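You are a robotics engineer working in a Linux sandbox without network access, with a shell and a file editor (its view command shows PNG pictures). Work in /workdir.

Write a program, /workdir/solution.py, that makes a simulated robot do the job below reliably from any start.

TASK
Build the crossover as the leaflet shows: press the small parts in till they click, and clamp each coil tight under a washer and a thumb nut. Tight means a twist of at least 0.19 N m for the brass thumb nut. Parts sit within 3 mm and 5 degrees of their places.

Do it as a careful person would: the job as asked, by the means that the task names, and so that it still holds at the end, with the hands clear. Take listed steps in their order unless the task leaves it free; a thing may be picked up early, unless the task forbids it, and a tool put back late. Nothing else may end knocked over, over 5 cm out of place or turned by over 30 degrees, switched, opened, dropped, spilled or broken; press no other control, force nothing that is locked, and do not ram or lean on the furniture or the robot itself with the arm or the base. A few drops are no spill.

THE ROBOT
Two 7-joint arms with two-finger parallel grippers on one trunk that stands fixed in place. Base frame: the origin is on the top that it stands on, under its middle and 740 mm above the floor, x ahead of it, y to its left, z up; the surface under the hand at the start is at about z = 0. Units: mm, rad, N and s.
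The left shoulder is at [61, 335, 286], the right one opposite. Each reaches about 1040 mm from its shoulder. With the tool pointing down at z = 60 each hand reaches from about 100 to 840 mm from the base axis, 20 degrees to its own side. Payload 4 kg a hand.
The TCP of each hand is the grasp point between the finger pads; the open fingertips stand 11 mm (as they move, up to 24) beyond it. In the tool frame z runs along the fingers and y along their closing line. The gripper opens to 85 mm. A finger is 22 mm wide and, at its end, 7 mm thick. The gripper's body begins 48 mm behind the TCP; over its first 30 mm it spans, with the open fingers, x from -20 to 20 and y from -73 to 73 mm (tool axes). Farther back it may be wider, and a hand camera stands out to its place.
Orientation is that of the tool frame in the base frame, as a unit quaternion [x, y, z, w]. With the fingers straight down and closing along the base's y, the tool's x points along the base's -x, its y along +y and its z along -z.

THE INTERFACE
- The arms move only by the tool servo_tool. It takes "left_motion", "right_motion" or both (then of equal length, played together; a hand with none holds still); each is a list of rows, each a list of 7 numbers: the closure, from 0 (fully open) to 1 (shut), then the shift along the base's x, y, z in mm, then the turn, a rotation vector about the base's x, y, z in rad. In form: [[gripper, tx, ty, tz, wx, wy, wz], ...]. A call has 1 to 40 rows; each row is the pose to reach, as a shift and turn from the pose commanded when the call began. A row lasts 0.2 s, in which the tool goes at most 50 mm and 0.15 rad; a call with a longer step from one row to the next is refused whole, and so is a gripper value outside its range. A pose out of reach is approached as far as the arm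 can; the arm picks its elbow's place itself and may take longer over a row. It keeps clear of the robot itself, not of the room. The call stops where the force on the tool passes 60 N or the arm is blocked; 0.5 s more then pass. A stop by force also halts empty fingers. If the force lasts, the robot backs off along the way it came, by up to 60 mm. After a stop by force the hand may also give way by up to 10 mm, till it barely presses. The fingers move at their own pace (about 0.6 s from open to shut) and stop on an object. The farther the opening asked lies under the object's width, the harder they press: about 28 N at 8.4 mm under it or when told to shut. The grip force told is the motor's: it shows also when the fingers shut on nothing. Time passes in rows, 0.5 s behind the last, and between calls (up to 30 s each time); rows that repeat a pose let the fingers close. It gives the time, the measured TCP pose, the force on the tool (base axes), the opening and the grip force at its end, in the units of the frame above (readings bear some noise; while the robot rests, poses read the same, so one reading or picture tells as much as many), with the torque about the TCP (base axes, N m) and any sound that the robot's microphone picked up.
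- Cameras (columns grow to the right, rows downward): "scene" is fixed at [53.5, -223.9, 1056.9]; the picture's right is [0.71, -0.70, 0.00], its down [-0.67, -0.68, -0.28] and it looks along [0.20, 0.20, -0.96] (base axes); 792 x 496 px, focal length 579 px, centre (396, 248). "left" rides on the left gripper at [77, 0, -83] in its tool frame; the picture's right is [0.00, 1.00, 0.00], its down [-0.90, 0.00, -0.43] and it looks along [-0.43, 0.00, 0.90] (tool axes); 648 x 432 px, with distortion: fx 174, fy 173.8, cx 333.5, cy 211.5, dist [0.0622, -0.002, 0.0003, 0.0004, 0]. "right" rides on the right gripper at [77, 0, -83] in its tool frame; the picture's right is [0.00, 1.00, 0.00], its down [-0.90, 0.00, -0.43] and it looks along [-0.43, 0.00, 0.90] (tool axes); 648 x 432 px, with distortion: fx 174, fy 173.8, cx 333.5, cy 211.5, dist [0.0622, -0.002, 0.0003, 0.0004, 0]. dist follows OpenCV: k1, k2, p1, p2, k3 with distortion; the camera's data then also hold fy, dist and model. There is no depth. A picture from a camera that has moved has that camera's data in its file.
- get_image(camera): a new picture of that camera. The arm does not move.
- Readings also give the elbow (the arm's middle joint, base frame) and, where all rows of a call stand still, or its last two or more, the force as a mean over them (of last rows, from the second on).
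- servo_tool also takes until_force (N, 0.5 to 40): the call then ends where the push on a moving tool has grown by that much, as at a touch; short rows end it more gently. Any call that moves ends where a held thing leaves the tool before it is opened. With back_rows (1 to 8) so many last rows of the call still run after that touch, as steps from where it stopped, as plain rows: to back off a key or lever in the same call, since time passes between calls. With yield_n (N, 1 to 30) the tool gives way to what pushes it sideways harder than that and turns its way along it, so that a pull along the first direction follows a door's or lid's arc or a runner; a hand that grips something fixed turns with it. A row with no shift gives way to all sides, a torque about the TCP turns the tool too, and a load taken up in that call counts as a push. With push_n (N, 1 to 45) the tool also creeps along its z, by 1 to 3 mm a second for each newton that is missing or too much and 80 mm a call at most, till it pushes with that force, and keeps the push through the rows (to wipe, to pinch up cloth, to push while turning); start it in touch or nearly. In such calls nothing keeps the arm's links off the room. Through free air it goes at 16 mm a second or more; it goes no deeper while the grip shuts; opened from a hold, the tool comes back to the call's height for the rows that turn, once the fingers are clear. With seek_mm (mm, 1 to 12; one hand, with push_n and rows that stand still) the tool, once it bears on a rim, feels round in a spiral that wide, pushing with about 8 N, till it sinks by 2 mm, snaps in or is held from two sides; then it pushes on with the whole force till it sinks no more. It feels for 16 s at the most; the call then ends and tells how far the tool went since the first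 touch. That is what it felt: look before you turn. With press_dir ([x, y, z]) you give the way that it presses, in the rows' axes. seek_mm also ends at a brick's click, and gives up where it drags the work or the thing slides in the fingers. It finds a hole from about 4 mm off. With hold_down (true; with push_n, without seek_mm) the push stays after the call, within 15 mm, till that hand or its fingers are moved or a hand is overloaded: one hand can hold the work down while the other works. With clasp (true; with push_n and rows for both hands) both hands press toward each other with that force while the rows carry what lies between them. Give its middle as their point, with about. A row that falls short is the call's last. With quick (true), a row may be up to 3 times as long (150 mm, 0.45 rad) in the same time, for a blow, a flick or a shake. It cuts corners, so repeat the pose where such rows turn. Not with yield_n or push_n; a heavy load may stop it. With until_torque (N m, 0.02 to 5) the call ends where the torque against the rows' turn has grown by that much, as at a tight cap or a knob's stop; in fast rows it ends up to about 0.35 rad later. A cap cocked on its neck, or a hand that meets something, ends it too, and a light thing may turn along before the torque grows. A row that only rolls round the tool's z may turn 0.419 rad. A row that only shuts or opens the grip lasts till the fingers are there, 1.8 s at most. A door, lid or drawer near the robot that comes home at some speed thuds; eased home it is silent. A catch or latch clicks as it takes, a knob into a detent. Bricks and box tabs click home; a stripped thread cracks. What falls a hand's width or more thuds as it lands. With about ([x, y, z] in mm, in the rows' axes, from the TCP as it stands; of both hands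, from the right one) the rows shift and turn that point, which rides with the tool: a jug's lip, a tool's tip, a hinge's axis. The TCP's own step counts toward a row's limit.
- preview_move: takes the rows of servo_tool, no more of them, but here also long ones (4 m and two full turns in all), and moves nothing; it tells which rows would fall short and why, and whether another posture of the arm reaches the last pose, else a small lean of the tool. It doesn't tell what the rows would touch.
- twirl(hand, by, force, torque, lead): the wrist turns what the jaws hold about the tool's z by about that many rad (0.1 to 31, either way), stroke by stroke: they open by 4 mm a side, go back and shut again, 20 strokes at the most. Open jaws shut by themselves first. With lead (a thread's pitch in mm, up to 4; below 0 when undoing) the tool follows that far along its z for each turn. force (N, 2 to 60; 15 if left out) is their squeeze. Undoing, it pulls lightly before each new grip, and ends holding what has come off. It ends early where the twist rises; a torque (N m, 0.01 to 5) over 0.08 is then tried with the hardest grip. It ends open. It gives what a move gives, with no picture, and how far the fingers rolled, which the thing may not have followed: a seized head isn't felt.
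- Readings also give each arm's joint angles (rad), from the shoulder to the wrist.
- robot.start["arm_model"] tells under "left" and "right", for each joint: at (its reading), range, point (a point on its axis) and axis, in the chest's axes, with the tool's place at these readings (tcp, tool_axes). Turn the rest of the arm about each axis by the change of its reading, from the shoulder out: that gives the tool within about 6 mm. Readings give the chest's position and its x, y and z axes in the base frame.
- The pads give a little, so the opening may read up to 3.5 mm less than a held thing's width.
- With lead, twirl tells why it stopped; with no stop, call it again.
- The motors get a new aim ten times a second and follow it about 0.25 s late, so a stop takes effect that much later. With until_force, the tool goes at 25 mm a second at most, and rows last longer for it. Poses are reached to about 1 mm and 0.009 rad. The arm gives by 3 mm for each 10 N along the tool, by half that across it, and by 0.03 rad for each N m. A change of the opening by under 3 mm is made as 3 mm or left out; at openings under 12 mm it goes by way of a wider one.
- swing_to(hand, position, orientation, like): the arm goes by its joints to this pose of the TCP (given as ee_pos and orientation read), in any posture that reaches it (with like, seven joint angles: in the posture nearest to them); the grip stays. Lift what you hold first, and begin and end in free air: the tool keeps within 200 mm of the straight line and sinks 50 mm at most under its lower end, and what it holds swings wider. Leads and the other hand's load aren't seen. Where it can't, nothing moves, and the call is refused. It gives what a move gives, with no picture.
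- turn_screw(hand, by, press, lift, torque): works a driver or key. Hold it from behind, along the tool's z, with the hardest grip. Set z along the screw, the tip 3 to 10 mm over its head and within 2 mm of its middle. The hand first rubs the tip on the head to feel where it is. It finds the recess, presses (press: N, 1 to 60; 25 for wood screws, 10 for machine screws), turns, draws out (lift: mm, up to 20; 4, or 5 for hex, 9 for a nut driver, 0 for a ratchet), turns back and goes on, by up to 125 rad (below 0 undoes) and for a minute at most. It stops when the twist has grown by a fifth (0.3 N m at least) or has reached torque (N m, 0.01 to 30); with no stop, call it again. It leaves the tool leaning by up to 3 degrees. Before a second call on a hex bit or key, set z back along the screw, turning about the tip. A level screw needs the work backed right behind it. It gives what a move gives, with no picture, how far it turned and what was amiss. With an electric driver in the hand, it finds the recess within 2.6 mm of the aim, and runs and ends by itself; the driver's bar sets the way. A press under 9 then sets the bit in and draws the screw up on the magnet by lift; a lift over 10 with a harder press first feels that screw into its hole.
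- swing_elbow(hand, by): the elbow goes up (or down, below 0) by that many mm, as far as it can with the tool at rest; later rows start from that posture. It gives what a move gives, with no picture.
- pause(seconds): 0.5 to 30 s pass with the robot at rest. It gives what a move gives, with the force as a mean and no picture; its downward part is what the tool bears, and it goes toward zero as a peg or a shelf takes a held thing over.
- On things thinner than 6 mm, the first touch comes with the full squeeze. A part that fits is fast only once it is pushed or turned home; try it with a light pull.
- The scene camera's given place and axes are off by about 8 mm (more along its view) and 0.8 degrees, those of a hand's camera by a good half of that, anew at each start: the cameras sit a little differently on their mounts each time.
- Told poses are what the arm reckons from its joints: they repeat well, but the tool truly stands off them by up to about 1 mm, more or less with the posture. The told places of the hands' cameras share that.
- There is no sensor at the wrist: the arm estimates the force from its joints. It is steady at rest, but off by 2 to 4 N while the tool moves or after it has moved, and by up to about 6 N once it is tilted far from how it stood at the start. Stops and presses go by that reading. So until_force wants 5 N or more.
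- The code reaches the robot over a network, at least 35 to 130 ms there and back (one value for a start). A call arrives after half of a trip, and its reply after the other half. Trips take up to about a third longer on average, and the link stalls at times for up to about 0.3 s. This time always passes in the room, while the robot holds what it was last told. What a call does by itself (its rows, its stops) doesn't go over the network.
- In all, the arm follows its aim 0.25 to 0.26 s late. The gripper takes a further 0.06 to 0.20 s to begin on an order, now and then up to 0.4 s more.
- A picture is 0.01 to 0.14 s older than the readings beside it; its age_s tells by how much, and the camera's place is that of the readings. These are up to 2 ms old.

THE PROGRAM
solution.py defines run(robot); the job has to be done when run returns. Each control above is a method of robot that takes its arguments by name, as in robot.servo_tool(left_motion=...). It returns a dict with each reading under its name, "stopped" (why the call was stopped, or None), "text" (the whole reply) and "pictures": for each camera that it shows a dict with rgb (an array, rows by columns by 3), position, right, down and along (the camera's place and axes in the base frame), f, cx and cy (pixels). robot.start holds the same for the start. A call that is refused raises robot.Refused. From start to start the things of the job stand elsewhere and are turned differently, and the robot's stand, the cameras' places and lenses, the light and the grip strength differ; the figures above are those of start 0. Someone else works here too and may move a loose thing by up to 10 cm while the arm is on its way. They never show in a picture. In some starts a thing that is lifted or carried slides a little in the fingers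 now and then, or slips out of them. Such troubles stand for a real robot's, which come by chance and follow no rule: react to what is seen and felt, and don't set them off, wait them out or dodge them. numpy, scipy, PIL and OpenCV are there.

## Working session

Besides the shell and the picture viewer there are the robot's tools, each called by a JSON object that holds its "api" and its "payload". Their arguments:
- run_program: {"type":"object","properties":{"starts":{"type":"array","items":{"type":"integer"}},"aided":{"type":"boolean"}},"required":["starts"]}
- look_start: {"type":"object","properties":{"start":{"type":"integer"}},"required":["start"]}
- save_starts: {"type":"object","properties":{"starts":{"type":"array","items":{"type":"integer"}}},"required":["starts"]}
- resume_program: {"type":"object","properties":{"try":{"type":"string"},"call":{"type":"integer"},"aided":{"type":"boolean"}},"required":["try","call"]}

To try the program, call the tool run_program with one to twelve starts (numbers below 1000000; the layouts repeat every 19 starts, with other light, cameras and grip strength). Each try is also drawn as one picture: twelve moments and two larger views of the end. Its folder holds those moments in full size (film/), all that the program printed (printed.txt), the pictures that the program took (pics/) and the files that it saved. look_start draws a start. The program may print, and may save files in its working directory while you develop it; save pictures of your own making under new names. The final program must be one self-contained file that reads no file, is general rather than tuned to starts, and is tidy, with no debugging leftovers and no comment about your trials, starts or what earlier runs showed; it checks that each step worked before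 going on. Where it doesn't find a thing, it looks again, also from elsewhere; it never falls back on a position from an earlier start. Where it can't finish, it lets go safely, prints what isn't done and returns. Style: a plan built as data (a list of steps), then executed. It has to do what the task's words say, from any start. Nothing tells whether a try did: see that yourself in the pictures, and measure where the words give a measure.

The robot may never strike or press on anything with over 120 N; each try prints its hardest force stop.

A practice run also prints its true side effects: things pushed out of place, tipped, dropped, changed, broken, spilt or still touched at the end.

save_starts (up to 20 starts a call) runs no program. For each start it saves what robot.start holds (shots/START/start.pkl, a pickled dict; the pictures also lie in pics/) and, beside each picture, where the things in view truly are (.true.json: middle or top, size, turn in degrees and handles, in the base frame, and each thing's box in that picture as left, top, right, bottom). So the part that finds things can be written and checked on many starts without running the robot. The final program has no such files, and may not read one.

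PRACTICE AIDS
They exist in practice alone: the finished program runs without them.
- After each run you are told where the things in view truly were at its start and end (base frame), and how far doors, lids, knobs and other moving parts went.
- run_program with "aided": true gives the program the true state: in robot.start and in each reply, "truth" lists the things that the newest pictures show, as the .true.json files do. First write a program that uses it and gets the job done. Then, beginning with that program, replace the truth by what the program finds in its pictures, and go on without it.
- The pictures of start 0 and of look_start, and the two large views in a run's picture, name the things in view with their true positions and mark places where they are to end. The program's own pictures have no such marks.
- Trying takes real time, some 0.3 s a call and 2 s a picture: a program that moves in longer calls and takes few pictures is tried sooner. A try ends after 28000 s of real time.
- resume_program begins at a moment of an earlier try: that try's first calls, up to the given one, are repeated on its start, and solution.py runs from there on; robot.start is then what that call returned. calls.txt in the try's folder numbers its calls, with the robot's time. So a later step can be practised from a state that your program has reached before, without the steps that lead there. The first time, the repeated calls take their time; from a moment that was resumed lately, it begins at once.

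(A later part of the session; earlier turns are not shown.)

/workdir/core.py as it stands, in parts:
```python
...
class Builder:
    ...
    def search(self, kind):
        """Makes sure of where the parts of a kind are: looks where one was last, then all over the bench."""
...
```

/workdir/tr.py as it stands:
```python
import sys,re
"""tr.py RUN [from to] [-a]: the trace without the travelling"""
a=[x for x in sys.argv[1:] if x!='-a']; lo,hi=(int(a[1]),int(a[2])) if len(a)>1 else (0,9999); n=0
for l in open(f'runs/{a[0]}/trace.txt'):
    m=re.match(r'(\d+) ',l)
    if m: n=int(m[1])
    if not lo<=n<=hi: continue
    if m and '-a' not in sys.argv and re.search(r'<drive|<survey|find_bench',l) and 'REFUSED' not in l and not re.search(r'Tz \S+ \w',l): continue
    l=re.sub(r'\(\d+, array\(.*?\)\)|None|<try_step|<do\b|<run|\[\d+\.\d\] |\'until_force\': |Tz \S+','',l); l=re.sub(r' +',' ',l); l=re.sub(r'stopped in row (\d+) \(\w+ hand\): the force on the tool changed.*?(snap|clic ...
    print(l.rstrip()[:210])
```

{"api": "run_program", "payload": {"starts": [54,55,56,57,58,59,60,61,62,63,64,65], "aided": false}}

```text
start 54: the program ran to its end; ended at 1241 s after 477 calls; force stops 0; side effects: none; picture: runs/031_start54/film.png
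truly, at the start (base frame, mm): large copper coil middle [409.0, 328.0, 13.0], turned 80.0 degrees; nylon clamp washer middle [270.0, 250.0, 4.0], turned -131.0 degrees; small copper coil middle [360.0, 149.0, 10.0], turned -18.0 degrees; nylon clamp washer middle [172.0, 79.0, 4.0], turned -57.0 degrees; brass thumb nut middle [153.0, 133.0, 8.0], turned -38.0 degrees; brass thumb nut middle [126.0, 265.0, 8.0], turned -156.0 degrees; red capacitor middle [195.0, -239.0, 13.0], turned -70.0 degrees; yellow capacitor middle [353.0, -414.0, 10.0], turned 113.0 degrees; blue capacitor middle [466.0, -400.0, 8.0], turned -120.0 degrees; cartridge fuse middle [290.0, -345.0, 18.0], turned -155.0 degrees; ceramic resistor middle [106.0, -62.0, 7.0], turned -109.0 degrees; ceramic resistor middle [513.0, -318.0, 7.0], turned -17.0 degrees; terminal plug middle [216.0, -79.0, 8.0], turned -135.0 degrees; terminal plug middle [297.0, -204.0, 8.0], turned 12.0 degrees; leaflet middle [591.0, -2.0, 133.0], turned -89.0 degrees; spine board middle [340.0, -486.0, 50.0], turned 0.0 degrees
truly, at the end (base frame, mm): large copper coil middle [377.0, 51.0, 25.0], turned 35.0 degrees; nylon clamp washer middle [384.0, -111.0, 36.0], turned -63.0 degrees; small copper coil middle [383.0, -111.0, 22.0], turned -40.0 degrees; nylon clamp washer middle [378.0, 51.0, 42.0], turned -34.0 degrees; brass thumb nut middle [378.0, 50.0, 53.0], turned -49.0 degrees; brass thumb nut middle [384.0, -112.0, 47.0], turned -75.0 degrees; red capacitor middle [398.0, -30.0, 29.0], turned -90.0 degrees; yellow capacitor middle [352.0, -30.0, 26.0], turned 90.0 degrees; blue capacitor middle [311.0, -29.0, 24.0], turned 90.0 degrees; cartridge fuse middle [282.0, -112.0, 22.0], turned 90.0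 degrees; ceramic resistor middle [319.0, 50.0, 24.0], turned -90.0 degrees; ceramic resistor middle [328.0, -111.0, 25.0], turned -90.0 degrees; terminal plug middle [276.0, 50.0, 26.0], turned -90.0 degrees; terminal plug middle [273.0, -30.0, 26.0], turned -90.0 degrees; deflector board middle [290.0, -594.0, 50.0], turned 0.0 degrees; tall thumb nut middle [399.0, 782.0, 79.0], turned -90.0 degrees
The crossover is built.
real 1729 s; sim 1241.1

start 55: the program ran to its end; ended at 1201 s after 464 calls; force stops 0; side effects: none; picture: runs/031_start55/film.png
truly, at the start (base frame, mm): large copper coil middle [474.0, 301.0, 13.0], turned -67.0 degrees; nylon clamp washer middle [320.0, 453.0, 4.0], turned 99.0 degrees; small copper coil middle [423.0, 392.0, 10.0], turned -94.0 degrees; nylon clamp washer middle [277.0, 240.0, 4.0], turned -30.0 degrees; brass thumb nut middle [266.0, 409.0, 8.0], turned -14.0 degrees; brass thumb nut middle [157.0, 147.0, 8.0], turned 79.0 degrees; red capacitor middle [200.0, -281.0, 13.0], turned 57.0 degrees; yellow capacitor middle [225.0, 74.0, 10.0], turned -78.0 degrees; blue capacitor middle [320.0, -130.0, 20.0], turned -129.0 degrees; cartridge fuse middle [167.0, -151.0, 6.0], turned 62.0 degrees; ceramic resistor middle [411.0, -100.0, 7.0], turned -9.0 degrees; ceramic resistor middle [383.0, -316.0, 7.0], turned 148.0 degrees; terminal plug middle [546.0, -273.0, 8.0], turned -82.0 degrees; terminal plug middle [169.0, -73.0, 8.0], turned -49.0 degrees; spine board middle [340.0, -386.0, 50.0], turned 0.0 degrees; end board middle [340.0, -422.0, 50.0], turned 0.0 degrees
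truly, at the end (base frame, mm): large copper coil middle [378.0, 150.0, 25.0], turned -90.0 degrees; nylon clamp washer middle [383.0, -13.0, 36.0], turned 9.0 degrees; small copper coil middle [383.0, -13.0, 22.0], turned -117.0 degrees; nylon clamp washer middle [378.0, 150.0, 42.0], turned 60.0 degrees; brass thumb nut middle [384.0, -12.0, 47.0], turned 30.0 degrees; brass thumb nut middle [378.0, 150.0, 53.0], turned 145.0 degrees; red capacitor middle [398.0, 69.0, 29.0], turned 90.0 degrees; yellow capacitor middle [352.0, 70.0, 26.0], turned -91.0 degrees; blue capacitor middle [311.0, 70.0, 24.0], turned -90.0 degrees; cartridge fuse middle [282.0, -13.0, 22.0], turned 90.0 degrees; ceramic resistor middle [319.0, 150.0, 25.0], turned -90.0 degrees; ceramic resistor middle [328.0, -12.0, 24.0], turned 90.0 degrees; terminal plug middle [276.0, 150.0, 26.0], turned -90.0 degrees; terminal plug middle [273.0, 70.0, 26.0], turned -90.0 degrees; deflector board middle [290.0, -494.0, 50.0], turned 0.0 degrees; beech brace post middle [410.0, -494.0, 50.0], turned 90.0 degrees
The crossover is built.
real 1733 s; sim 1201.4

start 56: the program ran to its end; ended at 1186 s after 497 calls; force stops 0; side effects: none; picture: runs/031_start56/film.png
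truly, at the start (base frame, mm): large copper coil middle [534.0, 337.0, 13.0], turned -177.0 degrees; nylon clamp washer middle [369.0, 240.0, 4.0], turned -98.0 degrees; small copper coil middle [287.0, 200.0, 10.0], turned 139.0 degrees; nylon clamp washer middle [432.0, 310.0, 4.0], turned -119.0 degrees; brass thumb nut middle [203.0, -35.0, 8.0], turned -79.0 degrees; brass thumb nut middle [402.0, 191.0, 8.0], turned -34.0 degrees; red capacitor middle [444.0, -262.0, 25.0], turned -154.0 degrees; yellow capacitor middle [367.0, -363.0, 10.0], turned 171.0 degrees; blue capacitor middle [563.0, -326.0, 8.0], turned -158.0 degrees; cartridge fuse middle [219.0, -79.0, 6.0], turned -3.0 degrees; ceramic resistor middle [110.0, -155.0, 7.0], turned 23.0 degrees; ceramic resistor middle [199.0, -174.0, 7.0], turned 106.0 degrees; terminal plug middle [569.0, -382.0, 8.0], turned -173.0 degrees; terminal plug middle [558.0, -240.0, 8.0], turned 139.0 degrees; spine board middle [390.0, -436.0, 50.0], turned 0.0 degrees; leaflet middle [617.0, 14.0, 133.0], turned -85.0 degrees
truly, at the end (base frame, mm): large copper coil middle [534.0, 337.0, 13.0], turned -177.0 degrees; nylon clamp washer middle [369.0, 240.0, 4.0], turned -98.0 degrees; small copper coil middle [287.0, 200.0, 10.0], turned 139.0 degrees; nylon clamp washer middle [432.0, 310.0, 4.0], turned -119.0 degrees; brass thumb nut middle [203.0, -35.0, 8.0], turned -79.0 degrees; brass thumb nut middle [402.0, 191.0, 8.0], turned -34.0 degrees; red capacitor middle [448.0, 21.0, 29.0], turned -90.0 degrees; yellow capacitor middle [402.0, 20.0, 26.0], turned -90.0 degrees; blue capacitor middle [361.0, 21.0, 24.0], turned -90.0 degrees; cartridge fuse middle [332.0, -61.0, 22.0], turned -90.0 degrees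; ceramic resistor middle [378.0, -62.0, 24.0], turned 90.0 degrees; ceramic resistor middle [369.0, 100.0, 24.0], turned 90.0 degrees; terminal plug middle [605.0, -441.0, 14.0], turned -132.0 degrees; terminal plug middle [326.0, 100.0, 26.0], turned -90.0 degrees; deflector board middle [340.0, -544.0, 50.0], turned 0.0 degrees; long divider middle [390.0, -508.0, 50.0], turned 0.0 degrees
R1: there is no way to bring the resistor to R1
R2: the resistor doesn't find its way in
IN: the terminal plug slipped out of the fingers
OUT: there is no safe way to take the terminal plug
OUT: there is no safe way to take the terminal plug
OUT: the fingers didn't get the terminal plug squarely
OUT: there is no safe way to take the terminal plug
OUT: there is no safe way to take the terminal plug
OUT: there is no safe way to take the terminal plug
Stopped: the terminal plug could not be fitted
Not done: terminal plug at OUT
Not done: large coil at left stud
Not done: small coil at right stud
Not done: washer at left stud
Not done: washer at right stud
Not done: thumb nut at left stud
Not done: thumb nut at right stud
real 1395 s; sim 1185.6

start 57: the program ran to its end; ended at 1215 s after 470 calls; force stops 0; side effects: none; picture: runs/031_start57/film.png
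truly, at the start (base frame, mm): large copper coil middle [207.0, 44.0, 13.0], turned 41.0 degrees; nylon clamp washer middle [429.0, 192.0, 4.0], turned -27.0 degrees; small copper coil middle [531.0, 335.0, 10.0], turned 8.0 degrees; nylon clamp washer middle [197.0, 178.0, 4.0], turned -165.0 degrees; brass thumb nut middle [485.0, 184.0, 8.0], turned 79.0 degrees; brass thumb nut middle [311.0, 302.0, 8.0], turned 37.0 degrees; red capacitor middle [482.0, -258.0, 25.0], turned -42.0 degrees; yellow capacitor middle [265.0, -360.0, 10.0], turned -149.0 degrees; blue capacitor middle [543.0, -306.0, 8.0], turned -144.0 degrees; cartridge fuse middle [226.0, -199.0, 6.0], turned -132.0 degrees; ceramic resistor middle [410.0, -376.0, 7.0], turned -151.0 degrees; terminal plug middle [241.0, -134.0, 8.0], turned -97.0 degrees; terminal plug middle [416.0, -154.0, 8.0], turned 99.0 degrees; spine board middle [390.0, -436.0, 50.0], turned 0.0 degrees; end board middle [390.0, -472.0, 50.0], turned 0.0 degrees; beech brace post middle [460.0, -544.0, 50.0], turned 90.0 degrees
truly, at the end (base frame, mm): large copper coil middle [427.0, 100.0, 25.0], turned 18.0 degrees; nylon clamp washer middle [428.0, 100.0, 42.0], turned -28.0 degrees; small copper coil middle [433.0, -62.0, 22.0], turned -14.0 degrees; nylon clamp washer middle [433.0, -62.0, 36.0], turned -98.0 degrees; brass thumb nut middle [428.0, 100.0, 53.0], turned -44.0 degrees; brass thumb nut middle [434.0, -62.0, 47.0], turned 74.0 degrees; red capacitor middle [448.0, 20.0, 29.0], turned 90.0 degrees; yellow capacitor middle [402.0, 20.0, 26.0], turned 90.0 degrees; blue capacitor middle [361.0, 21.0, 24.0], turned -90.0 degrees; cartridge fuse middle [332.0, -63.0, 22.0], turned 90.0 degrees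; ceramic resistor middle [369.0, 100.0, 24.0], turned -90.0 degrees; ceramic resistor middle [378.0, -62.0, 24.0], turned -90.0 degrees; terminal plug middle [326.0, 100.0, 26.0], turned 90.0 degrees; terminal plug middle [323.0, 20.0, 26.0], turned -90.0 degrees; deflector board middle [340.0, -544.0, 50.0], turned 0.0 degrees; long divider middle [390.0, -508.0, 50.0], turned 0.0 degrees
The crossover is built.
real 1844 s; sim 1215.2

start 58: the program ran to its end; ended at 1287 s after 503 calls; force stops 0; side effects: none; picture: runs/031_start58/film.png
truly, at the start (base frame, mm): large copper coil middle [573.0, 322.0, 13.0], turned 1.0 degrees; nylon clamp washer middle [283.0, 225.0, 4.0], turned -77.0 degrees; nylon clamp washer middle [245.0, 38.0, 4.0], turned -25.0 degrees; brass thumb nut middle [395.0, 264.0, 8.0], turned -106.0 degrees; brass thumb nut middle [319.0, 292.0, 8.0], turned 85.0 degrees; red capacitor middle [306.0, -364.0, 13.0], turned -52.0 degrees; yellow capacitor middle [396.0, -314.0, 22.0], turned -177.0 degrees; blue capacitor middle [210.0, -73.0, 8.0], turned 83.0 degrees; cartridge fuse middle [169.0, 91.0, 6.0], turned 129.0 degrees; ceramic resistor middle [369.0, -387.0, 7.0], turned -100.0 degrees; ceramic resistor middle [172.0, -183.0, 7.0], turned -140.0 degrees; terminal plug middle [172.0, -283.0, 8.0], turned -18.0 degrees; terminal plug middle [250.0, -107.0, 8.0], turned 179.0 degrees; spine board middle [390.0, -436.0, 50.0], turned 0.0 degrees; crossover board middle [390.0, 20.0, 27.0], turned -90.0 degrees; leaflet middle [633.0, 0.0, 133.0], turned -90.0 degrees
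truly, at the end (base frame, mm): large copper coil middle [428.0, 101.0, 25.0], turned 114.0 degrees; nylon clamp washer middle [428.0, 101.0, 42.0], turned -66.0 degrees; small copper coil middle [434.0, -62.0, 22.0], turned -152.0 degrees; nylon clamp washer middle [433.0, -62.0, 36.0], turned -116.0 degrees; brass thumb nut middle [428.0, 100.0, 53.0], turned -132.0 degrees; brass thumb nut middle [434.0, -62.0, 47.0], turned -100.0 degrees; red capacitor middle [448.0, 19.0, 29.0], turned 90.0 degrees; yellow capacitor middle [402.0, 20.0, 26.0], turned -90.0 degrees; blue capacitor middle [361.0, 21.0, 24.0], turned 90.0 degrees; cartridge fuse middle [332.0, -62.0, 22.0], turned 90.0 degrees; ceramic resistor middle [378.0, -62.0, 25.0], turned -90.0 degrees; terminal plug middle [323.0, 20.0, 26.0], turned 90.0 degrees; terminal plug middle [326.0, 101.0, 26.0], turned -90.0 degrees; deflector board middle [340.0, -544.0, 50.0], turned 0.0 degrees; long divider middle [390.0, -508.0, 50.0], turned 0.0 degrees; beech brace post middle [460.0, -544.0, 50.0], turned 90.0 degrees
right stud: the small coil slipped out of the fingers
The crossover is built.
real 1897 s; sim 1286.8

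start 59: the program ran to its end; ended at 1406 s after 571 calls; force stops 0; side effects: none; picture: runs/031_start59/film.png
truly, at the start (base frame, mm): large copper coil middle [429.0, 313.0, 13.0], turned -39.0 degrees; nylon clamp washer middle [200.0, 248.0, 4.0], turned 100.0 degrees; small copper coil middle [563.0, 438.0, 10.0], turned -21.0 degrees; nylon clamp washer middle [266.0, 404.0, 4.0], turned -149.0 degrees; brass thumb nut middle [319.0, 371.0, 8.0], turned 130.0 degrees; brass thumb nut middle [204.0, 316.0, 8.0], turned 74.0 degrees; red capacitor middle [395.0, -23.0, 13.0], turned 1.0 degrees; yellow capacitor middle [217.0, -163.0, 10.0], turned 170.0 degrees; blue capacitor middle [262.0, 158.0, 8.0], turned 18.0 degrees; cartridge fuse middle [201.0, -42.0, 6.0], turned 19.0 degrees; ceramic resistor middle [574.0, -242.0, 7.0], turned -167.0 degrees; ceramic resistor middle [262.0, -288.0, 7.0], turned 128.0 degrees; terminal plug middle [335.0, -273.0, 8.0], turned -109.0 degrees; terminal plug middle [612.0, -104.0, 8.0], turned 47.0 degrees; crossover board middle [390.0, 120.0, 27.0], turned -90.0 degrees; leaflet middle [627.0, 155.0, 133.0], turned -91.0 degrees
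truly, at the end (base frame, mm): large copper coil middle [428.0, 200.0, 25.0], turned -62.0 degrees; nylon clamp washer middle [428.0, 200.0, 42.0], turned 171.0 degrees; small copper coil middle [434.0, 38.0, 22.0], turned -89.0 degrees; nylon clamp washer middle [433.0, 37.0, 36.0], turned -149.0 degrees; brass thumb nut middle [428.0, 200.0, 53.0], turned 51.0 degrees; brass thumb nut middle [434.0, 38.0, 47.0], turned 131.0 degrees; red capacitor middle [448.0, 119.0, 29.0], turned 90.0 degrees; yellow capacitor middle [402.0, 120.0, 26.0], turned 90.0 degrees; blue capacitor middle [361.0, 120.0, 24.0], turned 90.0 degrees; cartridge fuse middle [332.0, 38.0, 22.0], turned -90.0 degrees; ceramic resistor middle [369.0, 200.0, 24.0], turned 90.0 degrees; ceramic resistor middle [378.0, 38.0, 24.0], turned -90.0 degrees; terminal plug middle [326.0, 200.0, 26.0], turned -90.0 degrees; terminal plug middle [323.0, 120.0, 26.0], turned -90.0 degrees; mortised side panel middle [390.0, -670.0, 8.0], turned -90.0 degrees; deflector board middle [340.0, -444.0, 50.0], turned 0.0 degrees
2 A: the fuse doesn't click in
2 A: the fuse doesn't click in
IN: the terminal plug slipped out of the fingers
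The crossover is built.
real 1868 s; sim 1406.2

start 60: the program ran to its end; ended at 1332 s after 527 calls; force stops 0; side effects: none; picture: runs/031_start60/film.png
truly, at the start (base frame, mm): large copper coil middle [499.0, 393.0, 13.0], turned -94.0 degrees; nylon clamp washer middle [461.0, 17.0, 4.0], turned 84.0 degrees; small copper coil middle [321.0, 242.0, 10.0], turned -39.0 degrees; nylon clamp washer middle [318.0, 403.0, 4.0], turned -49.0 degrees; brass thumb nut middle [149.0, 258.0, 8.0], turned 72.0 degrees; brass thumb nut middle [403.0, 336.0, 8.0], turned -141.0 degrees; red capacitor middle [431.0, -85.0, 13.0], turned -177.0 degrees; yellow capacitor middle [217.0, 79.0, 10.0], turned 40.0 degrees; blue capacitor middle [287.0, -176.0, 20.0], turned 117.0 degrees; cartridge fuse middle [458.0, 181.0, 6.0], turned 124.0 degrees; ceramic resistor middle [391.0, -307.0, 7.0], turned -10.0 degrees; ceramic resistor middle [164.0, -35.0, 7.0], turned -21.0 degrees; terminal plug middle [128.0, -251.0, 8.0], turned -109.0 degrees; terminal plug middle [565.0, -181.0, 8.0], turned 120.0 degrees; crossover board middle [340.0, 70.0, 27.0], turned -90.0 degrees; leaflet middle [589.0, 70.0, 133.0], turned -90.0 degrees
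truly, at the end (base frame, mm): large copper coil middle [378.0, 150.0, 25.0], turned -162.0 degrees; nylon clamp washer middle [378.0, 150.0, 42.0], turned 106.0 degrees; small copper coil middle [383.0, -12.0, 22.0], turned -61.0 degrees; nylon clamp washer middle [384.0, -12.0, 36.0], turned -61.0 degrees; brass thumb nut middle [384.0, -12.0, 47.0], turned 137.0 degrees; brass thumb nut middle [378.0, 150.0, 53.0], turned -167.0 degrees; red capacitor middle [398.0, 69.0, 29.0], turned -90.0 degrees; yellow capacitor middle [352.0, 70.0, 26.0], turned 90.0 degrees; blue capacitor middle [311.0, 69.0, 24.0], turned -90.0 degrees; cartridge fuse middle [282.0, -13.0, 22.0], turned 90.0 degrees; ceramic resistor middle [328.0, -12.0, 24.0], turned -90.0 degrees; ceramic resistor middle [319.0, 150.0, 24.0], turned -90.0 degrees; terminal plug middle [276.0, 150.0, 26.0], turned -90.0 degrees; terminal plug middle [273.0, 70.0, 26.0], turned -90.0 degrees; deflector board middle [290.0, -494.0, 50.0], turned 0.0 degrees; beech brace post middle [410.0, -494.0, 50.0], turned 90.0 degrees
3.3 uF: the blue capacitor slipped out of the fingers
The crossover is built.
real 1892 s; sim 1331.8

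start 61: the program ran to its end; ended at 1166 s after 451 calls; force stops 0; side effects: none; picture: runs/031_start61/film.png
truly, at the start (base frame, mm): large copper coil middle [333.0, 247.0, 13.0], turned 89.0 degrees; nylon clamp washer middle [432.0, 355.0, 4.0], turned -145.0 degrees; small copper coil middle [321.0, 337.0, 10.0], turned -169.0 degrees; nylon clamp washer middle [471.0, 306.0, 4.0], turned -2.0 degrees; brass thumb nut middle [267.0, -25.0, 8.0], turned 23.0 degrees; brass thumb nut middle [408.0, 199.0, 8.0], turned -81.0 degrees; red capacitor middle [543.0, -326.0, 13.0], turned 84.0 degrees; yellow capacitor middle [206.0, -135.0, 10.0], turned -76.0 degrees; blue capacitor middle [573.0, -282.0, 8.0], turned 170.0 degrees; cartridge fuse middle [186.0, -264.0, 6.0], turned -7.0 degrees; ceramic resistor middle [478.0, -146.0, 7.0], turned -99.0 degrees; ceramic resistor middle [523.0, -244.0, 7.0], turned -98.0 degrees; terminal plug middle [389.0, -139.0, 8.0], turned 149.0 degrees; terminal plug middle [561.0, -395.0, 8.0], turned 122.0 degrees; spine board middle [390.0, -436.0, 50.0], turned 0.0 degrees; end board middle [390.0, -472.0, 50.0], turned 0.0 degrees
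truly, at the end (base frame, mm): large copper coil middle [428.0, 100.0, 25.0], turned 22.0 degrees; nylon clamp washer middle [434.0, -62.0, 36.0], turned -147.0 degrees; small copper coil middle [434.0, -62.0, 22.0], turned 168.0 degrees; nylon clamp washer middle [428.0, 100.0, 42.0], turned -2.0 degrees; brass thumb nut middle [434.0, -62.0, 47.0], turned 177.0 degrees; brass thumb nut middle [428.0, 100.0, 53.0], turned -110.0 degrees; red capacitor middle [448.0, 21.0, 29.0], turned 90.0 degrees; yellow capacitor middle [402.0, 20.0, 26.0], turned -90.0 degrees; blue capacitor middle [361.0, 21.0, 24.0], turned -90.0 degrees; cartridge fuse middle [332.0, -62.0, 22.0], turned -90.0 degrees; ceramic resistor middle [378.0, -62.0, 25.0], turned -90.0 degrees; terminal plug middle [326.0, 100.0, 26.0], turned -90.0 degrees; terminal plug middle [323.0, 20.0, 26.0], turned -90.0 degrees; deflector board middle [340.0, -544.0, 50.0], turned 0.0 degrees; long divider middle [390.0, -508.0, 50.0], turned 0.0 degrees; beech brace post middle [460.0, -544.0, 50.0], turned 90.0 degrees
The crossover is built.
real 1714 s; sim 1165.6

start 62: the program ran to its end; ended at 1280 s after 492 calls; force stops 0; side effects: none; picture: runs/031_start62/film.png
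truly, at the start (base frame, mm): large copper coil middle [239.0, 111.0, 13.0], turned -73.0 degrees; nylon clamp washer middle [232.0, 200.0, 4.0], turned 65.0 degrees; small copper coil middle [151.0, 332.0, 10.0], turned -115.0 degrees; nylon clamp washer middle [605.0, 295.0, 4.0], turned 127.0 degrees; brass thumb nut middle [259.0, 292.0, 8.0], turned 76.0 degrees; brass thumb nut middle [233.0, 346.0, 8.0], turned -163.0 degrees; red capacitor middle [258.0, 3.0, 13.0], turned -120.0 degrees; yellow capacitor middle [445.0, -274.0, 22.0], turned 82.0 degrees; blue capacitor middle [537.0, -302.0, 8.0], turned -156.0 degrees; cartridge fuse middle [355.0, -318.0, 18.0], turned -2.0 degrees; ceramic resistor middle [147.0, -219.0, 7.0], turned 135.0 degrees; ceramic resistor middle [221.0, -254.0, 7.0], turned 110.0 degrees; terminal plug middle [303.0, -373.0, 8.0], turned -42.0 degrees; terminal plug middle [246.0, -121.0, 8.0], turned -89.0 degrees; leaflet middle [617.0, 40.0, 133.0], turned -90.0 degrees; spine board middle [390.0, -436.0, 50.0], turned 0.0 degrees
truly, at the end (base frame, mm): large copper coil middle [429.0, 99.0, 25.0], turned -141.0 degrees; nylon clamp washer middle [429.0, 100.0, 42.0], turned 87.0 degrees; small copper coil middle [433.0, -62.0, 22.0], turned -67.0 degrees; nylon clamp washer middle [434.0, -63.0, 36.0], turned 14.0 degrees; brass thumb nut middle [428.0, 100.0, 53.0], turned 140.0 degrees; brass thumb nut middle [434.0, -62.0, 47.0], turned -143.0 degrees; red capacitor middle [448.0, 21.0, 29.0], turned -90.0 degrees; yellow capacitor middle [402.0, 20.0, 26.0], turned 90.0 degrees; blue capacitor middle [361.0, 21.0, 24.0], turned -90.0 degrees; cartridge fuse middle [332.0, -61.0, 22.0], turned 90.0 degrees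; ceramic resistor middle [378.0, -62.0, 25.0], turned 90.0 degrees; ceramic resistor middle [369.0, 100.0, 24.0], turned -90.0 degrees; terminal plug middle [323.0, 20.0, 26.0], turned -90.0 degrees; terminal plug middle [326.0, 100.0, 26.0], turned 90.0 degrees; deflector board middle [340.0, -544.0, 50.0], turned 0.0 degrees; long divider middle [390.0, -508.0, 50.0], turned 0.0 degrees
right stud: the small coil slipped out of the fingers
The crossover is built.
real 1905 s; sim 1279.5

start 63: the program ran to its end; ended at 1443 s after 606 calls; force stops 0; side effects: none; picture: runs/031_start63/film.png
truly, at the start (base frame, mm): large copper coil middle [403.0, 394.0, 13.0], turned 5.0 degrees; nylon clamp washer middle [419.0, 318.0, 4.0], turned -166.0 degrees; small copper coil middle [296.0, 310.0, 10.0], turned -159.0 degrees; nylon clamp washer middle [246.0, -20.0, 4.0], turned 83.0 degrees; brass thumb nut middle [109.0, 227.0, 8.0], turned 145.0 degrees; brass thumb nut middle [298.0, 189.0, 8.0], turned 138.0 degrees; red capacitor middle [470.0, -370.0, 13.0], turned 65.0 degrees; yellow capacitor middle [463.0, -273.0, 22.0], turned 139.0 degrees; blue capacitor middle [248.0, -72.0, 8.0], turned -62.0 degrees; cartridge fuse middle [338.0, -249.0, 18.0], turned -165.0 degrees; ceramic resistor middle [211.0, -336.0, 7.0], turned 92.0 degrees; ceramic resistor middle [247.0, -150.0, 7.0], turned 93.0 degrees; terminal plug middle [181.0, -180.0, 8.0], turned 4.0 degrees; terminal plug middle [296.0, -345.0, 8.0], turned -53.0 degrees; leaflet middle [617.0, 40.0, 133.0], turned -87.0 degrees; spine board middle [390.0, -436.0, 50.0], turned 0.0 degrees
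truly, at the end (base frame, mm): large copper coil middle [427.0, 100.0, 25.0], turned -67.0 degrees; nylon clamp washer middle [427.0, 100.0, 42.0], turned 126.0 degrees; small copper coil middle [433.0, -62.0, 22.0], turned -92.0 degrees; nylon clamp washer middle [433.0, -62.0, 36.0], turned 61.0 degrees; brass thumb nut middle [434.0, -62.0, 47.0], turned -169.0 degrees; brass thumb nut middle [428.0, 100.0, 53.0], turned 133.0 degrees; red capacitor middle [448.0, 20.0, 29.0], turned 90.0 degrees; yellow capacitor middle [402.0, 20.0, 26.0], turned 90.0 degrees; blue capacitor middle [361.0, 21.0, 24.0], turned -90.0 degrees; cartridge fuse middle [332.0, -61.0, 22.0], turned -90.0 degrees; ceramic resistor middle [378.0, -62.0, 24.0], turned -90.0 degrees; ceramic resistor middle [369.0, 100.0, 24.0], turned 90.0 degrees; terminal plug middle [326.0, 100.0, 26.0], turned -90.0 degrees; terminal plug middle [323.0, 20.0, 26.0], turned -90.0 degrees; deflector board middle [340.0, -544.0, 50.0], turned 0.0 degrees; long divider middle [390.0, -508.0, 50.0], turned 0.0 degrees
6.8 uF: the yellow capacitor slipped out of the fingers
R1: the resistor doesn't find its way in
R1: the resistor doesn't find its way in
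The crossover is built.
real 2000 s; sim 1442.9

start 64: the program ran to its end; ended at 1298 s after 535 calls; force stops 0; side effects: none; picture: runs/031_start64/film.png
truly, at the start (base frame, mm): large copper coil middle [252.0, 63.0, 13.0], turned -59.0 degrees; nylon clamp washer middle [305.0, 384.0, 4.0], turned -145.0 degrees; small copper coil middle [309.0, 201.0, 10.0], turned 149.0 degrees; nylon clamp washer middle [177.0, 325.0, 4.0], turned 163.0 degrees; brass thumb nut middle [474.0, 315.0, 8.0], turned -99.0 degrees; brass thumb nut middle [449.0, 215.0, 8.0], turned 137.0 degrees; red capacitor middle [430.0, -355.0, 13.0], turned 150.0 degrees; yellow capacitor middle [479.0, -286.0, 22.0], turned -94.0 degrees; blue capacitor middle [447.0, -224.0, 20.0], turned 179.0 degrees; cartridge fuse middle [374.0, -144.0, 6.0], turned -117.0 degrees; ceramic resistor middle [173.0, -313.0, 7.0], turned 20.0 degrees; terminal plug middle [574.0, -372.0, 8.0], turned 48.0 degrees; terminal plug middle [604.0, -231.0, 8.0], turned 131.0 degrees; leaflet middle [635.0, 32.0, 133.0], turned -92.0 degrees; crossover board middle [390.0, 20.0, 27.0], turned -90.0 degrees; spine board middle [390.0, -436.0, 50.0], turned 0.0 degrees
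truly, at the end (base frame, mm): large copper coil middle [428.0, 100.0, 25.0], turned -81.0 degrees; nylon clamp washer middle [428.0, 100.0, 42.0], turned -32.0 degrees; small copper coil middle [434.0, -62.0, 22.0], turned 124.0 degrees; nylon clamp washer middle [433.0, -62.0, 36.0], turned -175.0 degrees; brass thumb nut middle [434.0, -62.0, 47.0], turned 36.0 degrees; brass thumb nut middle [428.0, 100.0, 53.0], turned 44.0 degrees; red capacitor middle [448.0, 19.0, 29.0], turned -90.0 degrees; yellow capacitor middle [402.0, 20.0, 26.0], turned -90.0 degrees; blue capacitor middle [361.0, 21.0, 24.0], turned -90.0 degrees; cartridge fuse middle [332.0, -61.0, 22.0], turned -90.0 degrees; ceramic resistor middle [378.0, -62.0, 24.0], turned -90.0 degrees; ceramic resistor middle [369.0, 100.0, 24.0], turned -90.0 degrees; terminal plug middle [323.0, 21.0, 26.0], turned -90.0 degrees; deflector board middle [340.0, -544.0, 50.0], turned 0.0 degrees; long divider middle [390.0, -508.0, 50.0], turned 0.0 degrees; beech brace post middle [460.0, -544.0, 50.0], turned 90.0 degrees
6.8 uF: the yellow capacitor slipped out of the fingers
6.8 uF: the yellow capacitor slipped out of the fingers
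R2: the left hand fell short
The crossover is built.
real 1902 s; sim 1297.9

start 65: the program ran to its end; ended at 1366 s after 577 calls; force stops 0; side effects: none; picture: runs/031_start65/film.png
truly, at the start (base frame, mm): nylon clamp washer middle [223.0, 174.0, 4.0], turned -174.0 degrees; small copper coil middle [249.0, 340.0, 10.0], turned -86.0 degrees; nylon clamp washer middle [195.0, 39.0, 4.0], turned 41.0 degrees; brass thumb nut middle [319.0, 405.0, 8.0], turned 159.0 degrees; brass thumb nut middle [166.0, 196.0, 8.0], turned -149.0 degrees; red capacitor middle [408.0, -388.0, 13.0], turned -2.0 degrees; yellow capacitor middle [209.0, -354.0, 10.0], turned 88.0 degrees; blue capacitor middle [496.0, -309.0, 8.0], turned -114.0 degrees; cartridge fuse middle [233.0, 17.0, 6.0], turned 51.0 degrees; ceramic resistor middle [179.0, -148.0, 7.0], turned -99.0 degrees; ceramic resistor middle [477.0, -169.0, 7.0], turned 149.0 degrees; terminal plug middle [117.0, -4.0, 8.0], turned -143.0 degrees; terminal plug middle [255.0, -363.0, 8.0], turned -105.0 degrees; leaflet middle [568.0, 95.0, 133.0], turned -99.0 degrees; crossover board middle [340.0, 20.0, 27.0], turned -90.0 degrees; spine board middle [340.0, -436.0, 50.0], turned 0.0 degrees
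truly, at the end (base frame, mm): large copper coil middle [378.0, 100.0, 25.0], turned 150.0 degrees; nylon clamp washer middle [378.0, 100.0, 42.0], turned -129.0 degrees; small copper coil middle [384.0, -62.0, 22.0], turned -19.0 degrees; nylon clamp washer middle [383.0, -61.0, 36.0], turned -49.0 degrees; brass thumb nut middle [319.0, 405.0, 8.0], turned 159.0 degrees; brass thumb nut middle [378.0, 100.0, 53.0], turned -99.0 degrees; red capacitor middle [398.0, 21.0, 29.0], turned -90.0 degrees; yellow capacitor middle [352.0, 20.0, 26.0], turned 90.0 degrees; blue capacitor middle [311.0, 21.0, 24.0], turned 90.0 degrees; cartridge fuse middle [282.0, -61.0, 22.0], turned -90.0 degrees; ceramic resistor middle [319.0, 100.0, 24.0], turned -90.0 degrees; ceramic resistor middle [328.0, -62.0, 24.0], turned 90.0 degrees; terminal plug middle [276.0, 101.0, 26.0], turned -90.0 degrees; terminal plug middle [273.0, 20.0, 26.0], turned 90.0 degrees; deflector board middle [290.0, -544.0, 50.0], turned 0.0 degrees; long divider middle [340.0, -508.0, 50.0], turned 0.0 degrees
OUT: the terminal plug slipped out of the fingers
OUT: the fingers didn't get the terminal plug squarely
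OUT: the fingers didn't get the terminal plug squarely
OUT: the fingers didn't get the terminal plug squarely
Stopped: the thumb nut doesn't come tight
Not done: thumb nut at left stud
Not done: thumb nut at right stud
real 1981 s; sim 1365.9
```

```bash
cd /workdir; python3 tr.py 031_start65 535 600 | cut -c1-260
```

```text
535 1288.6 r set_opening<is_tight<screw_on<make_move -> [378.8 99.8 74.5 2.78 0. -0. ] j7 -1.0 w 35.8 F [1.5, 0.6, -0.5]
536 1289.3 r go<screw_on<make_move -> [378.8 99.8 74.4 2.78 0. -0. ] j7 -1.0 w 35.8 F [1.4, 0.7, -0.5]
537 1300.8 r screw_on<make_move -> [378.6 99.9 74.3 2.74 0. -0. ] j7 -1.0 w 38.4 F [1.9, 0.4, -0.2] the twist at the wrist rose to the torque asked for {'fingers rolled': 0.017, 'strokes': 2}
538 1301.9 r set_opening<grips<is_tight<screw_on -> [378.6 99.9 74.3 2.74 0. -0. ] j7 -1.0 w 25.3 F [1.5, 0.4, 0.9]
539 1302.9 r is_tight<screw_on<make_move -> [378.5 99.9 74.3 2.7 0. -0. ] j7 -1.0 w 25.6 F [-1.2, 0.1, -0.1]
540 1303.8 r is_tight<screw_on<make_move -> [378.6 99.8 74.3 2.64 0. -0. ] j7 -1.1 w 25.6 F [0.2, -1.3, 0.6]
541 1304.8 r is_tight<screw_on<make_move -> [378.5 99.9 74.3 2.58 0. -0. ] j7 -1.2 w 25.9 F [-0.9, -1.9, 1.0]
542 1305.7 r is_tight<screw_on<make_move -> [378.6 99.8 74.2 2.51 0. -0. ] j7 -1.2 w 25.9 F [2.5, -0.4, -0.2]
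543 1306.7 r is_tight<screw_on<make_move -> [378.1 100.3 74.2 2.46 0. -0. ] j7 -1.3 w 25.9 F [0.9, -0.6, 1.9]
544 1307.6 r is_tight<screw_on<make_move -> [378.5 99.9 74.2 2.39 0. -0. ] j7 -1.3 w 25.6 F [2.1, -0.7, -2.5]
545 1308.5 r is_tight<screw_on<make_move -> [378.4 99.9 74.2 2.33 0. -0. ] j7 -1.4 w 25.6 F [0.8, -2.5, 0.9]
546 1309.5 r is_tight<screw_on<make_move -> [378.2 100.2 74.2 2.27 0. -0. ] j7 -1.4 w 25.3 F [1.0, -1.1, 0.1]
547 1310.4 r is_tight<screw_on<make_move -> [377.9 100.5 74.2 2.22 0. -0. ] j7 -1.5 w 25.3 F [1.8, 2.2, -1.5]
548 1311.4 r set_opening<is_tight<screw_on<make_move -> [378.6 99.4 74.2 2.21 0. -0. ] j7 -1.5 w 35.8 F [0.8, 0.9, -3.2]
549 1312.1 r go<screw_on<make_move -> [378.1 100.3 74.1 2.21 0. -0. ] j7 -1.5 w 35.8 F [1.1, 1.2, -2.2]
550 1323.2 r screw_on<make_move -> [378.1 100.1 74. 2.19 -0. 0. ] j7 -1.5 w 38.4 F [2.4, 1.7, -2.0] the twist at the wrist rose to the torque asked for {'fingers rolled': 0.035, 'strokes': 2}
551 1324.2 r set_opening<grips<is_tight<screw_on -> [378.2 100.2 74. 2.19 0. -0. ] j7 -1.5 w 25.3 F [2.8, 1.3, -2.3]
552 1325.1 r is_tight<screw_on<make_move -> [378.1 100.3 74. 2.15 0. -0. ] j7 -1.5 w 25.6 F [3.5, -1.0, 0.0]
553 1326.1 r is_tight<screw_on<make_move -> [378.2 100.3 74. 2.08 0. -0. ] j7 -1.6 w 25.6 F [0.1, 1.5, -0.8]
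554 1327.0 r is_tight<screw_on<make_move -> [378.2 100.2 74. 2.02 0. -0. ] j7 -1.6 w 25.9 F [2.3, 0.3, -0.7]
555 1328.0 r is_tight<screw_on<make_move -> [378.1 100.4 74. 1.96 0. -0. ] j7 -1.7 w 25.9 F [0.8, -0.2, -0.6]
556 1328.9 r is_tight<screw_on<make_move -> [378.2 100.4 73.9 1.9 -0. -0. ] j7 -1.7 w 25.9 F [1.8, 1.0, -2.2]
557 1329.9 r is_tight<screw_on<make_move -> [378.3 100. 73.9 1.84 -0. 0. ] j7 -1.8 w 25.6 F [2.0, 1.8, -2.6]
558 1330.8 r is_tight<screw_on<make_move -> [378.2 100.5 73.9 1.78 0. -0. ] j7 -1.8 w 25.6 F [-1.0, 0.6, -1.0]
559 1331.8 r is_tight<screw_on<make_move -> [378.2 100.2 73.9 1.72 0. -0. ] j7 -1.9 w 25.3 F [0.2, -0.7, 0.0]
560 1332.7 r is_tight<screw_on<make_move -> [378.2 100.5 73.9 1.67 0. -0. ] j7 -1.9 w 25.3 F [0.9, 0.5, -0.4]
561 1333.7 r set_opening<is_tight<screw_on<make_move -> [378.2 100.5 73.9 1.65 0. -0. ] j7 -1.9 w 35.8 F [0.6, 0.2, 0.0]
562 1334.4 r go<screw_on<make_move -> [378.2 100.5 73.8 1.65 0. -0. ] j7 -1.9 w 35.8 F [0.7, 0.2, 0.0]
563 1345.8 r screw_on<make_move -> [377.8 100.1 74.7 1.64 0. -0. ] j7 -2.0 w 38.4 F [0.5, 1.8, -0.9] the twist at the wrist rose to the torque asked for {'fingers rolled': 0.017, 'strokes': 2}
564 1346.8 r set_opening<grips<is_tight<screw_on -> [377.8 100.1 74.7 1.64 0. -0. ] j7 -2.0 w 25.3 F [-0.4, 1.3, 0.7]
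565 1347.7 r is_tight<screw_on<make_move -> [377.8 100.4 74.7 1.59 0. 0. ] j7 -2.0 w 25.6 F [1.0, -1.8, 2.4]
566 1348.7 r is_tight<screw_on<make_move -> [377.8 100.1 74.7 1.52 0. 0. ] j7 -2.1 w 25.6 F [1.7, -1.6, -1.4]
567 1349.6 r is_tight<screw_on<make_move -> [377.9 100.4 74.7 1.46 0. 0. ] j7 -2.1 w 25.9 F [-0.2, 0.5, -2.1]
568 1350.5 r is_tight<screw_on<make_move -> [377.9 100.5 74.7 1.41 0. 0. ] j7 -2.2 w 25.9 F [0.4, -1.7, -0.8]
569 1351.5 r is_tight<screw_on<make_move -> [378. 100.5 74.6 1.34 0. 0. ] j7 -2.2 w 25.9 F [0.0, -1.8, -2.1]
570 1352.4 r is_tight<screw_on<make_move -> [378. 100.6 74.6 1.28 0. 0. ] j7 -2.3 w 25.6 F [-1.8, -1.8, 0.2]
571 1353.4 r is_tight<screw_on<make_move -> [378.1 100.5 74.6 1.22 0. 0. ] j7 -2.3 w 25.6 F [2.4, -0.5, -0.7]
572 1354.3 r is_tight<screw_on<make_move -> [378. 100.5 74.6 1.16 0. -0. ] j7 -2.4 w 25.3 F [-0.8, -1.5, -0.1]
573 1355.3 r is_tight<screw_on<make_move -> [378.1 100.6 74.6 1.11 0. -0. ] j7 -2.4 w 25.3 F [0.5, 0.4, 0.0]
574 1356.2 r set_opening<is_tight<screw_on<make_move -> [377.4 100. 74.8 1.1 0. -0. ] j7 -2.4 w 36.5 F [0.1, 0.7, -1.1]
575 1357.4 r rise<free_hands<stand_clear -> [377.9 100.3 105.1 1.1 0. -0. ] j7 -2.5 w 36.5 F [-0.7, -1.4, -2.4]
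```

```bash
cd /workdir && cat > t45.py <<'E'
import re,glob,sys
for d in sorted(sum([glob.glob(f'runs/{p}*/trace.txt') for p in sys.argv[1:]],[])):
    out=[];cur=None
    for l in open(d):
        if l.startswith('-- 1') and 'nut' in l: out.append('|')
        if "fingers rolled" in l:
            m=re.search(r"'fingers rolled': (\S+), 'strokes': (\d+)",l); out.append(f"{float(m[1]):.0f}"+('!' if 'twist' in l else ''))
        if 'is_tight' in l:
            w=re.search(r' w (\S+)',l)[1]; tz=re.search(r'Tz (\S+)',l)[1]
            if 'grips' in l: cur=[float(w)];T=[float(tz)]
            elif 'set_opening' in l: out.append(f"[{min(cur)}..{max(cur)} T{max(T)-min(T):.2f}]")
            else: cur.append(float(w));T.append(float(tz))
    print(d[5:16],*out)
E
python3 t45.py 025 031; python3 tr.py 031_start65 488 500 | cut -c1-260; grep -n "fingers rolled" runs/031_start65/trace.txt | cut -c1-330 | head -4
```

```text
025_start31
025_start32 | 16 16 6! [25.1..25.9 T0.58] | 16 16 6! [25.1..25.9 T0.38]
025_start33
025_start34 | 16 16 6! [25.2..26.0 T0.40] | 16 16 6! [25.2..26.0 T0.46]
025_start35 | 16 16 7! [25.3..26.0 T0.26] | 16 16 13 3! [25.3..26.0 T0.39]
025_start36 | 16 16 7! [25.2..25.9 T0.53] | 16 16 6! [25.2..25.9 T0.34]
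025_start37 | 16 16 6! [25.2..26.0 T0.51] | 16 16 6! [25.2..26.0 T0.39]
025_start38 | 16 16 6! [25.1..26.0 T0.34] | 16 16 6! [25.1..26.0 T0.40]
025_start39 | 16 16 6! [25.1..25.8 T0.44] | 16 16 6! [25.1..25.8 T0.50]
025_start40 | 17 16 5! [25.2..25.9 T0.44] | 16 16 7! [25.2..25.9 T0.35]
025_start41 | 16 16 6! [25.1..26.1 T0.40] | 16 16 6! [25.1..26.1 T0.49]
025_start42 | 16 16 6! [25.2..25.9 T0.61] | 16 16 6! [25.2..25.9 T0.54]
031_start54 | 16 16 6! [25.2..26.0 T0.43] | 16 16 6! [25.2..26.0 T0.49]
031_start55 | 16 16 7! [25.2..26.0 T0.28] | 16 16 6! [25.2..26.0 T0.36]
031_start56
031_start57 | 16 16 6! [25.2..26.0 T0.43] | 16 16 6! [25.2..26.0 T0.55]
031_start58 | 16 16 6! [25.2..26.0 T0.39] | 16 16 6! [25.2..26.0 T0.34]
031_start59 | 17 16 5! [25.2..26.0 T0.56] | 16 16 6! [25.2..26.0 T0.52]
031_start60 | 16 16 6! [25.2..26.0 T0.36] | 16 16 6! [25.2..26.0 T0.27]
031_start61 | 16 16 6! [25.2..26.0 T0.47] | 16 16 6! [25.2..26.0 T0.44]
031_start62 | 16 16 7! [25.2..26.0 T0.26] | 16 16 10! [25.2..26.0 T0.38]
031_start63 | 16 16 6! [25.1..26.0 T0.38] | 16 16 6! [25.1..26.0 T0.54]
031_start64 | 16 16 6! [25.3..26.0 T0.43] | 16 16 6! [25.3..26.0 T0.26]
031_start65 | 16 16 6! [25.3..25.9 T0.43] 0! [25.3..25.9 T0.48] 0! [25.3..25.9 T0.38] 0! [25.3..25.9 T0.50] 0! [25.3..25.9 T0.53]
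 UPDATE 1 0.8s 190MB []
494 1041.5 r go<pick<make_move -> [166.3 196.1 55.7 2.35 -0. 0. ] j7 -2.1 w 40.3 F [1.3, 1.3, 0.7]
495 1043.5 r feel_to<pick {10} -> [165.8 196.2 27.6 2.35 -0. 0. ] j7 -2.1 w 40.3 F [0.9, 0.0, 0.4]
496 1044.7 r set_opening<grips<pick -> [165.6 196.2 27.8 2.35 -0. 0. ] j7 -2.1 w 25.3 F [1.0, 0.3, 0.3]
497 1046.0 r rise<pick<make_move -> [165.5 196.2 63.9 2.35 -0. 0. ] j7 -2.2 w 25.3 F [0.4, -2.0, -1.0]
 CARRIED thumb nut [0. 0. 0.]
534:507 1122.7 [161.8] r screw_on<make_move<do<run None  -> [378.3  100.7   77.8    0.62  -0.01  -0.01] j7 -3.0 w 38.1 F [0.3, -0.6, 0.0] Tz 0.07   {'fingers rolled': 15.882, 'strokes': 6}
536:509 1195.5 [145.9] r screw_on<make_move<do<run None  -> [377.9  100.3   75.3    0.61  -0.     0.  ] j7 -3.0 w 38.1 F [1.2, 1.5, 0.1] Tz 0.13   {'fingers rolled': 15.708, 'strokes': 6}
538:511 1245.9 [93.0] r screw_on<make_move<do<run None  -> [378.7  100.    73.5    0.86   0.     0.  ] j7 -2.8 w 38.1 F [0.4, -1.6, -2.6] Tz 0.14 the twist at the wrist rose to the torque asked for  {'fingers rolled': 5.952, 'strokes': 5}
551:524 1278.0 [35.6] r screw_on<make_move<do<run None  -> [378.5  100.3   74.6   -2.96  -0.     0.  ] j7 -0.5 w 38.4 F [0.5, 1.3, -1.5] Tz 0.16 the twist at the wrist rose to the torque asked for  {'fingers rolled': 0.035, 'strokes': 2}
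```

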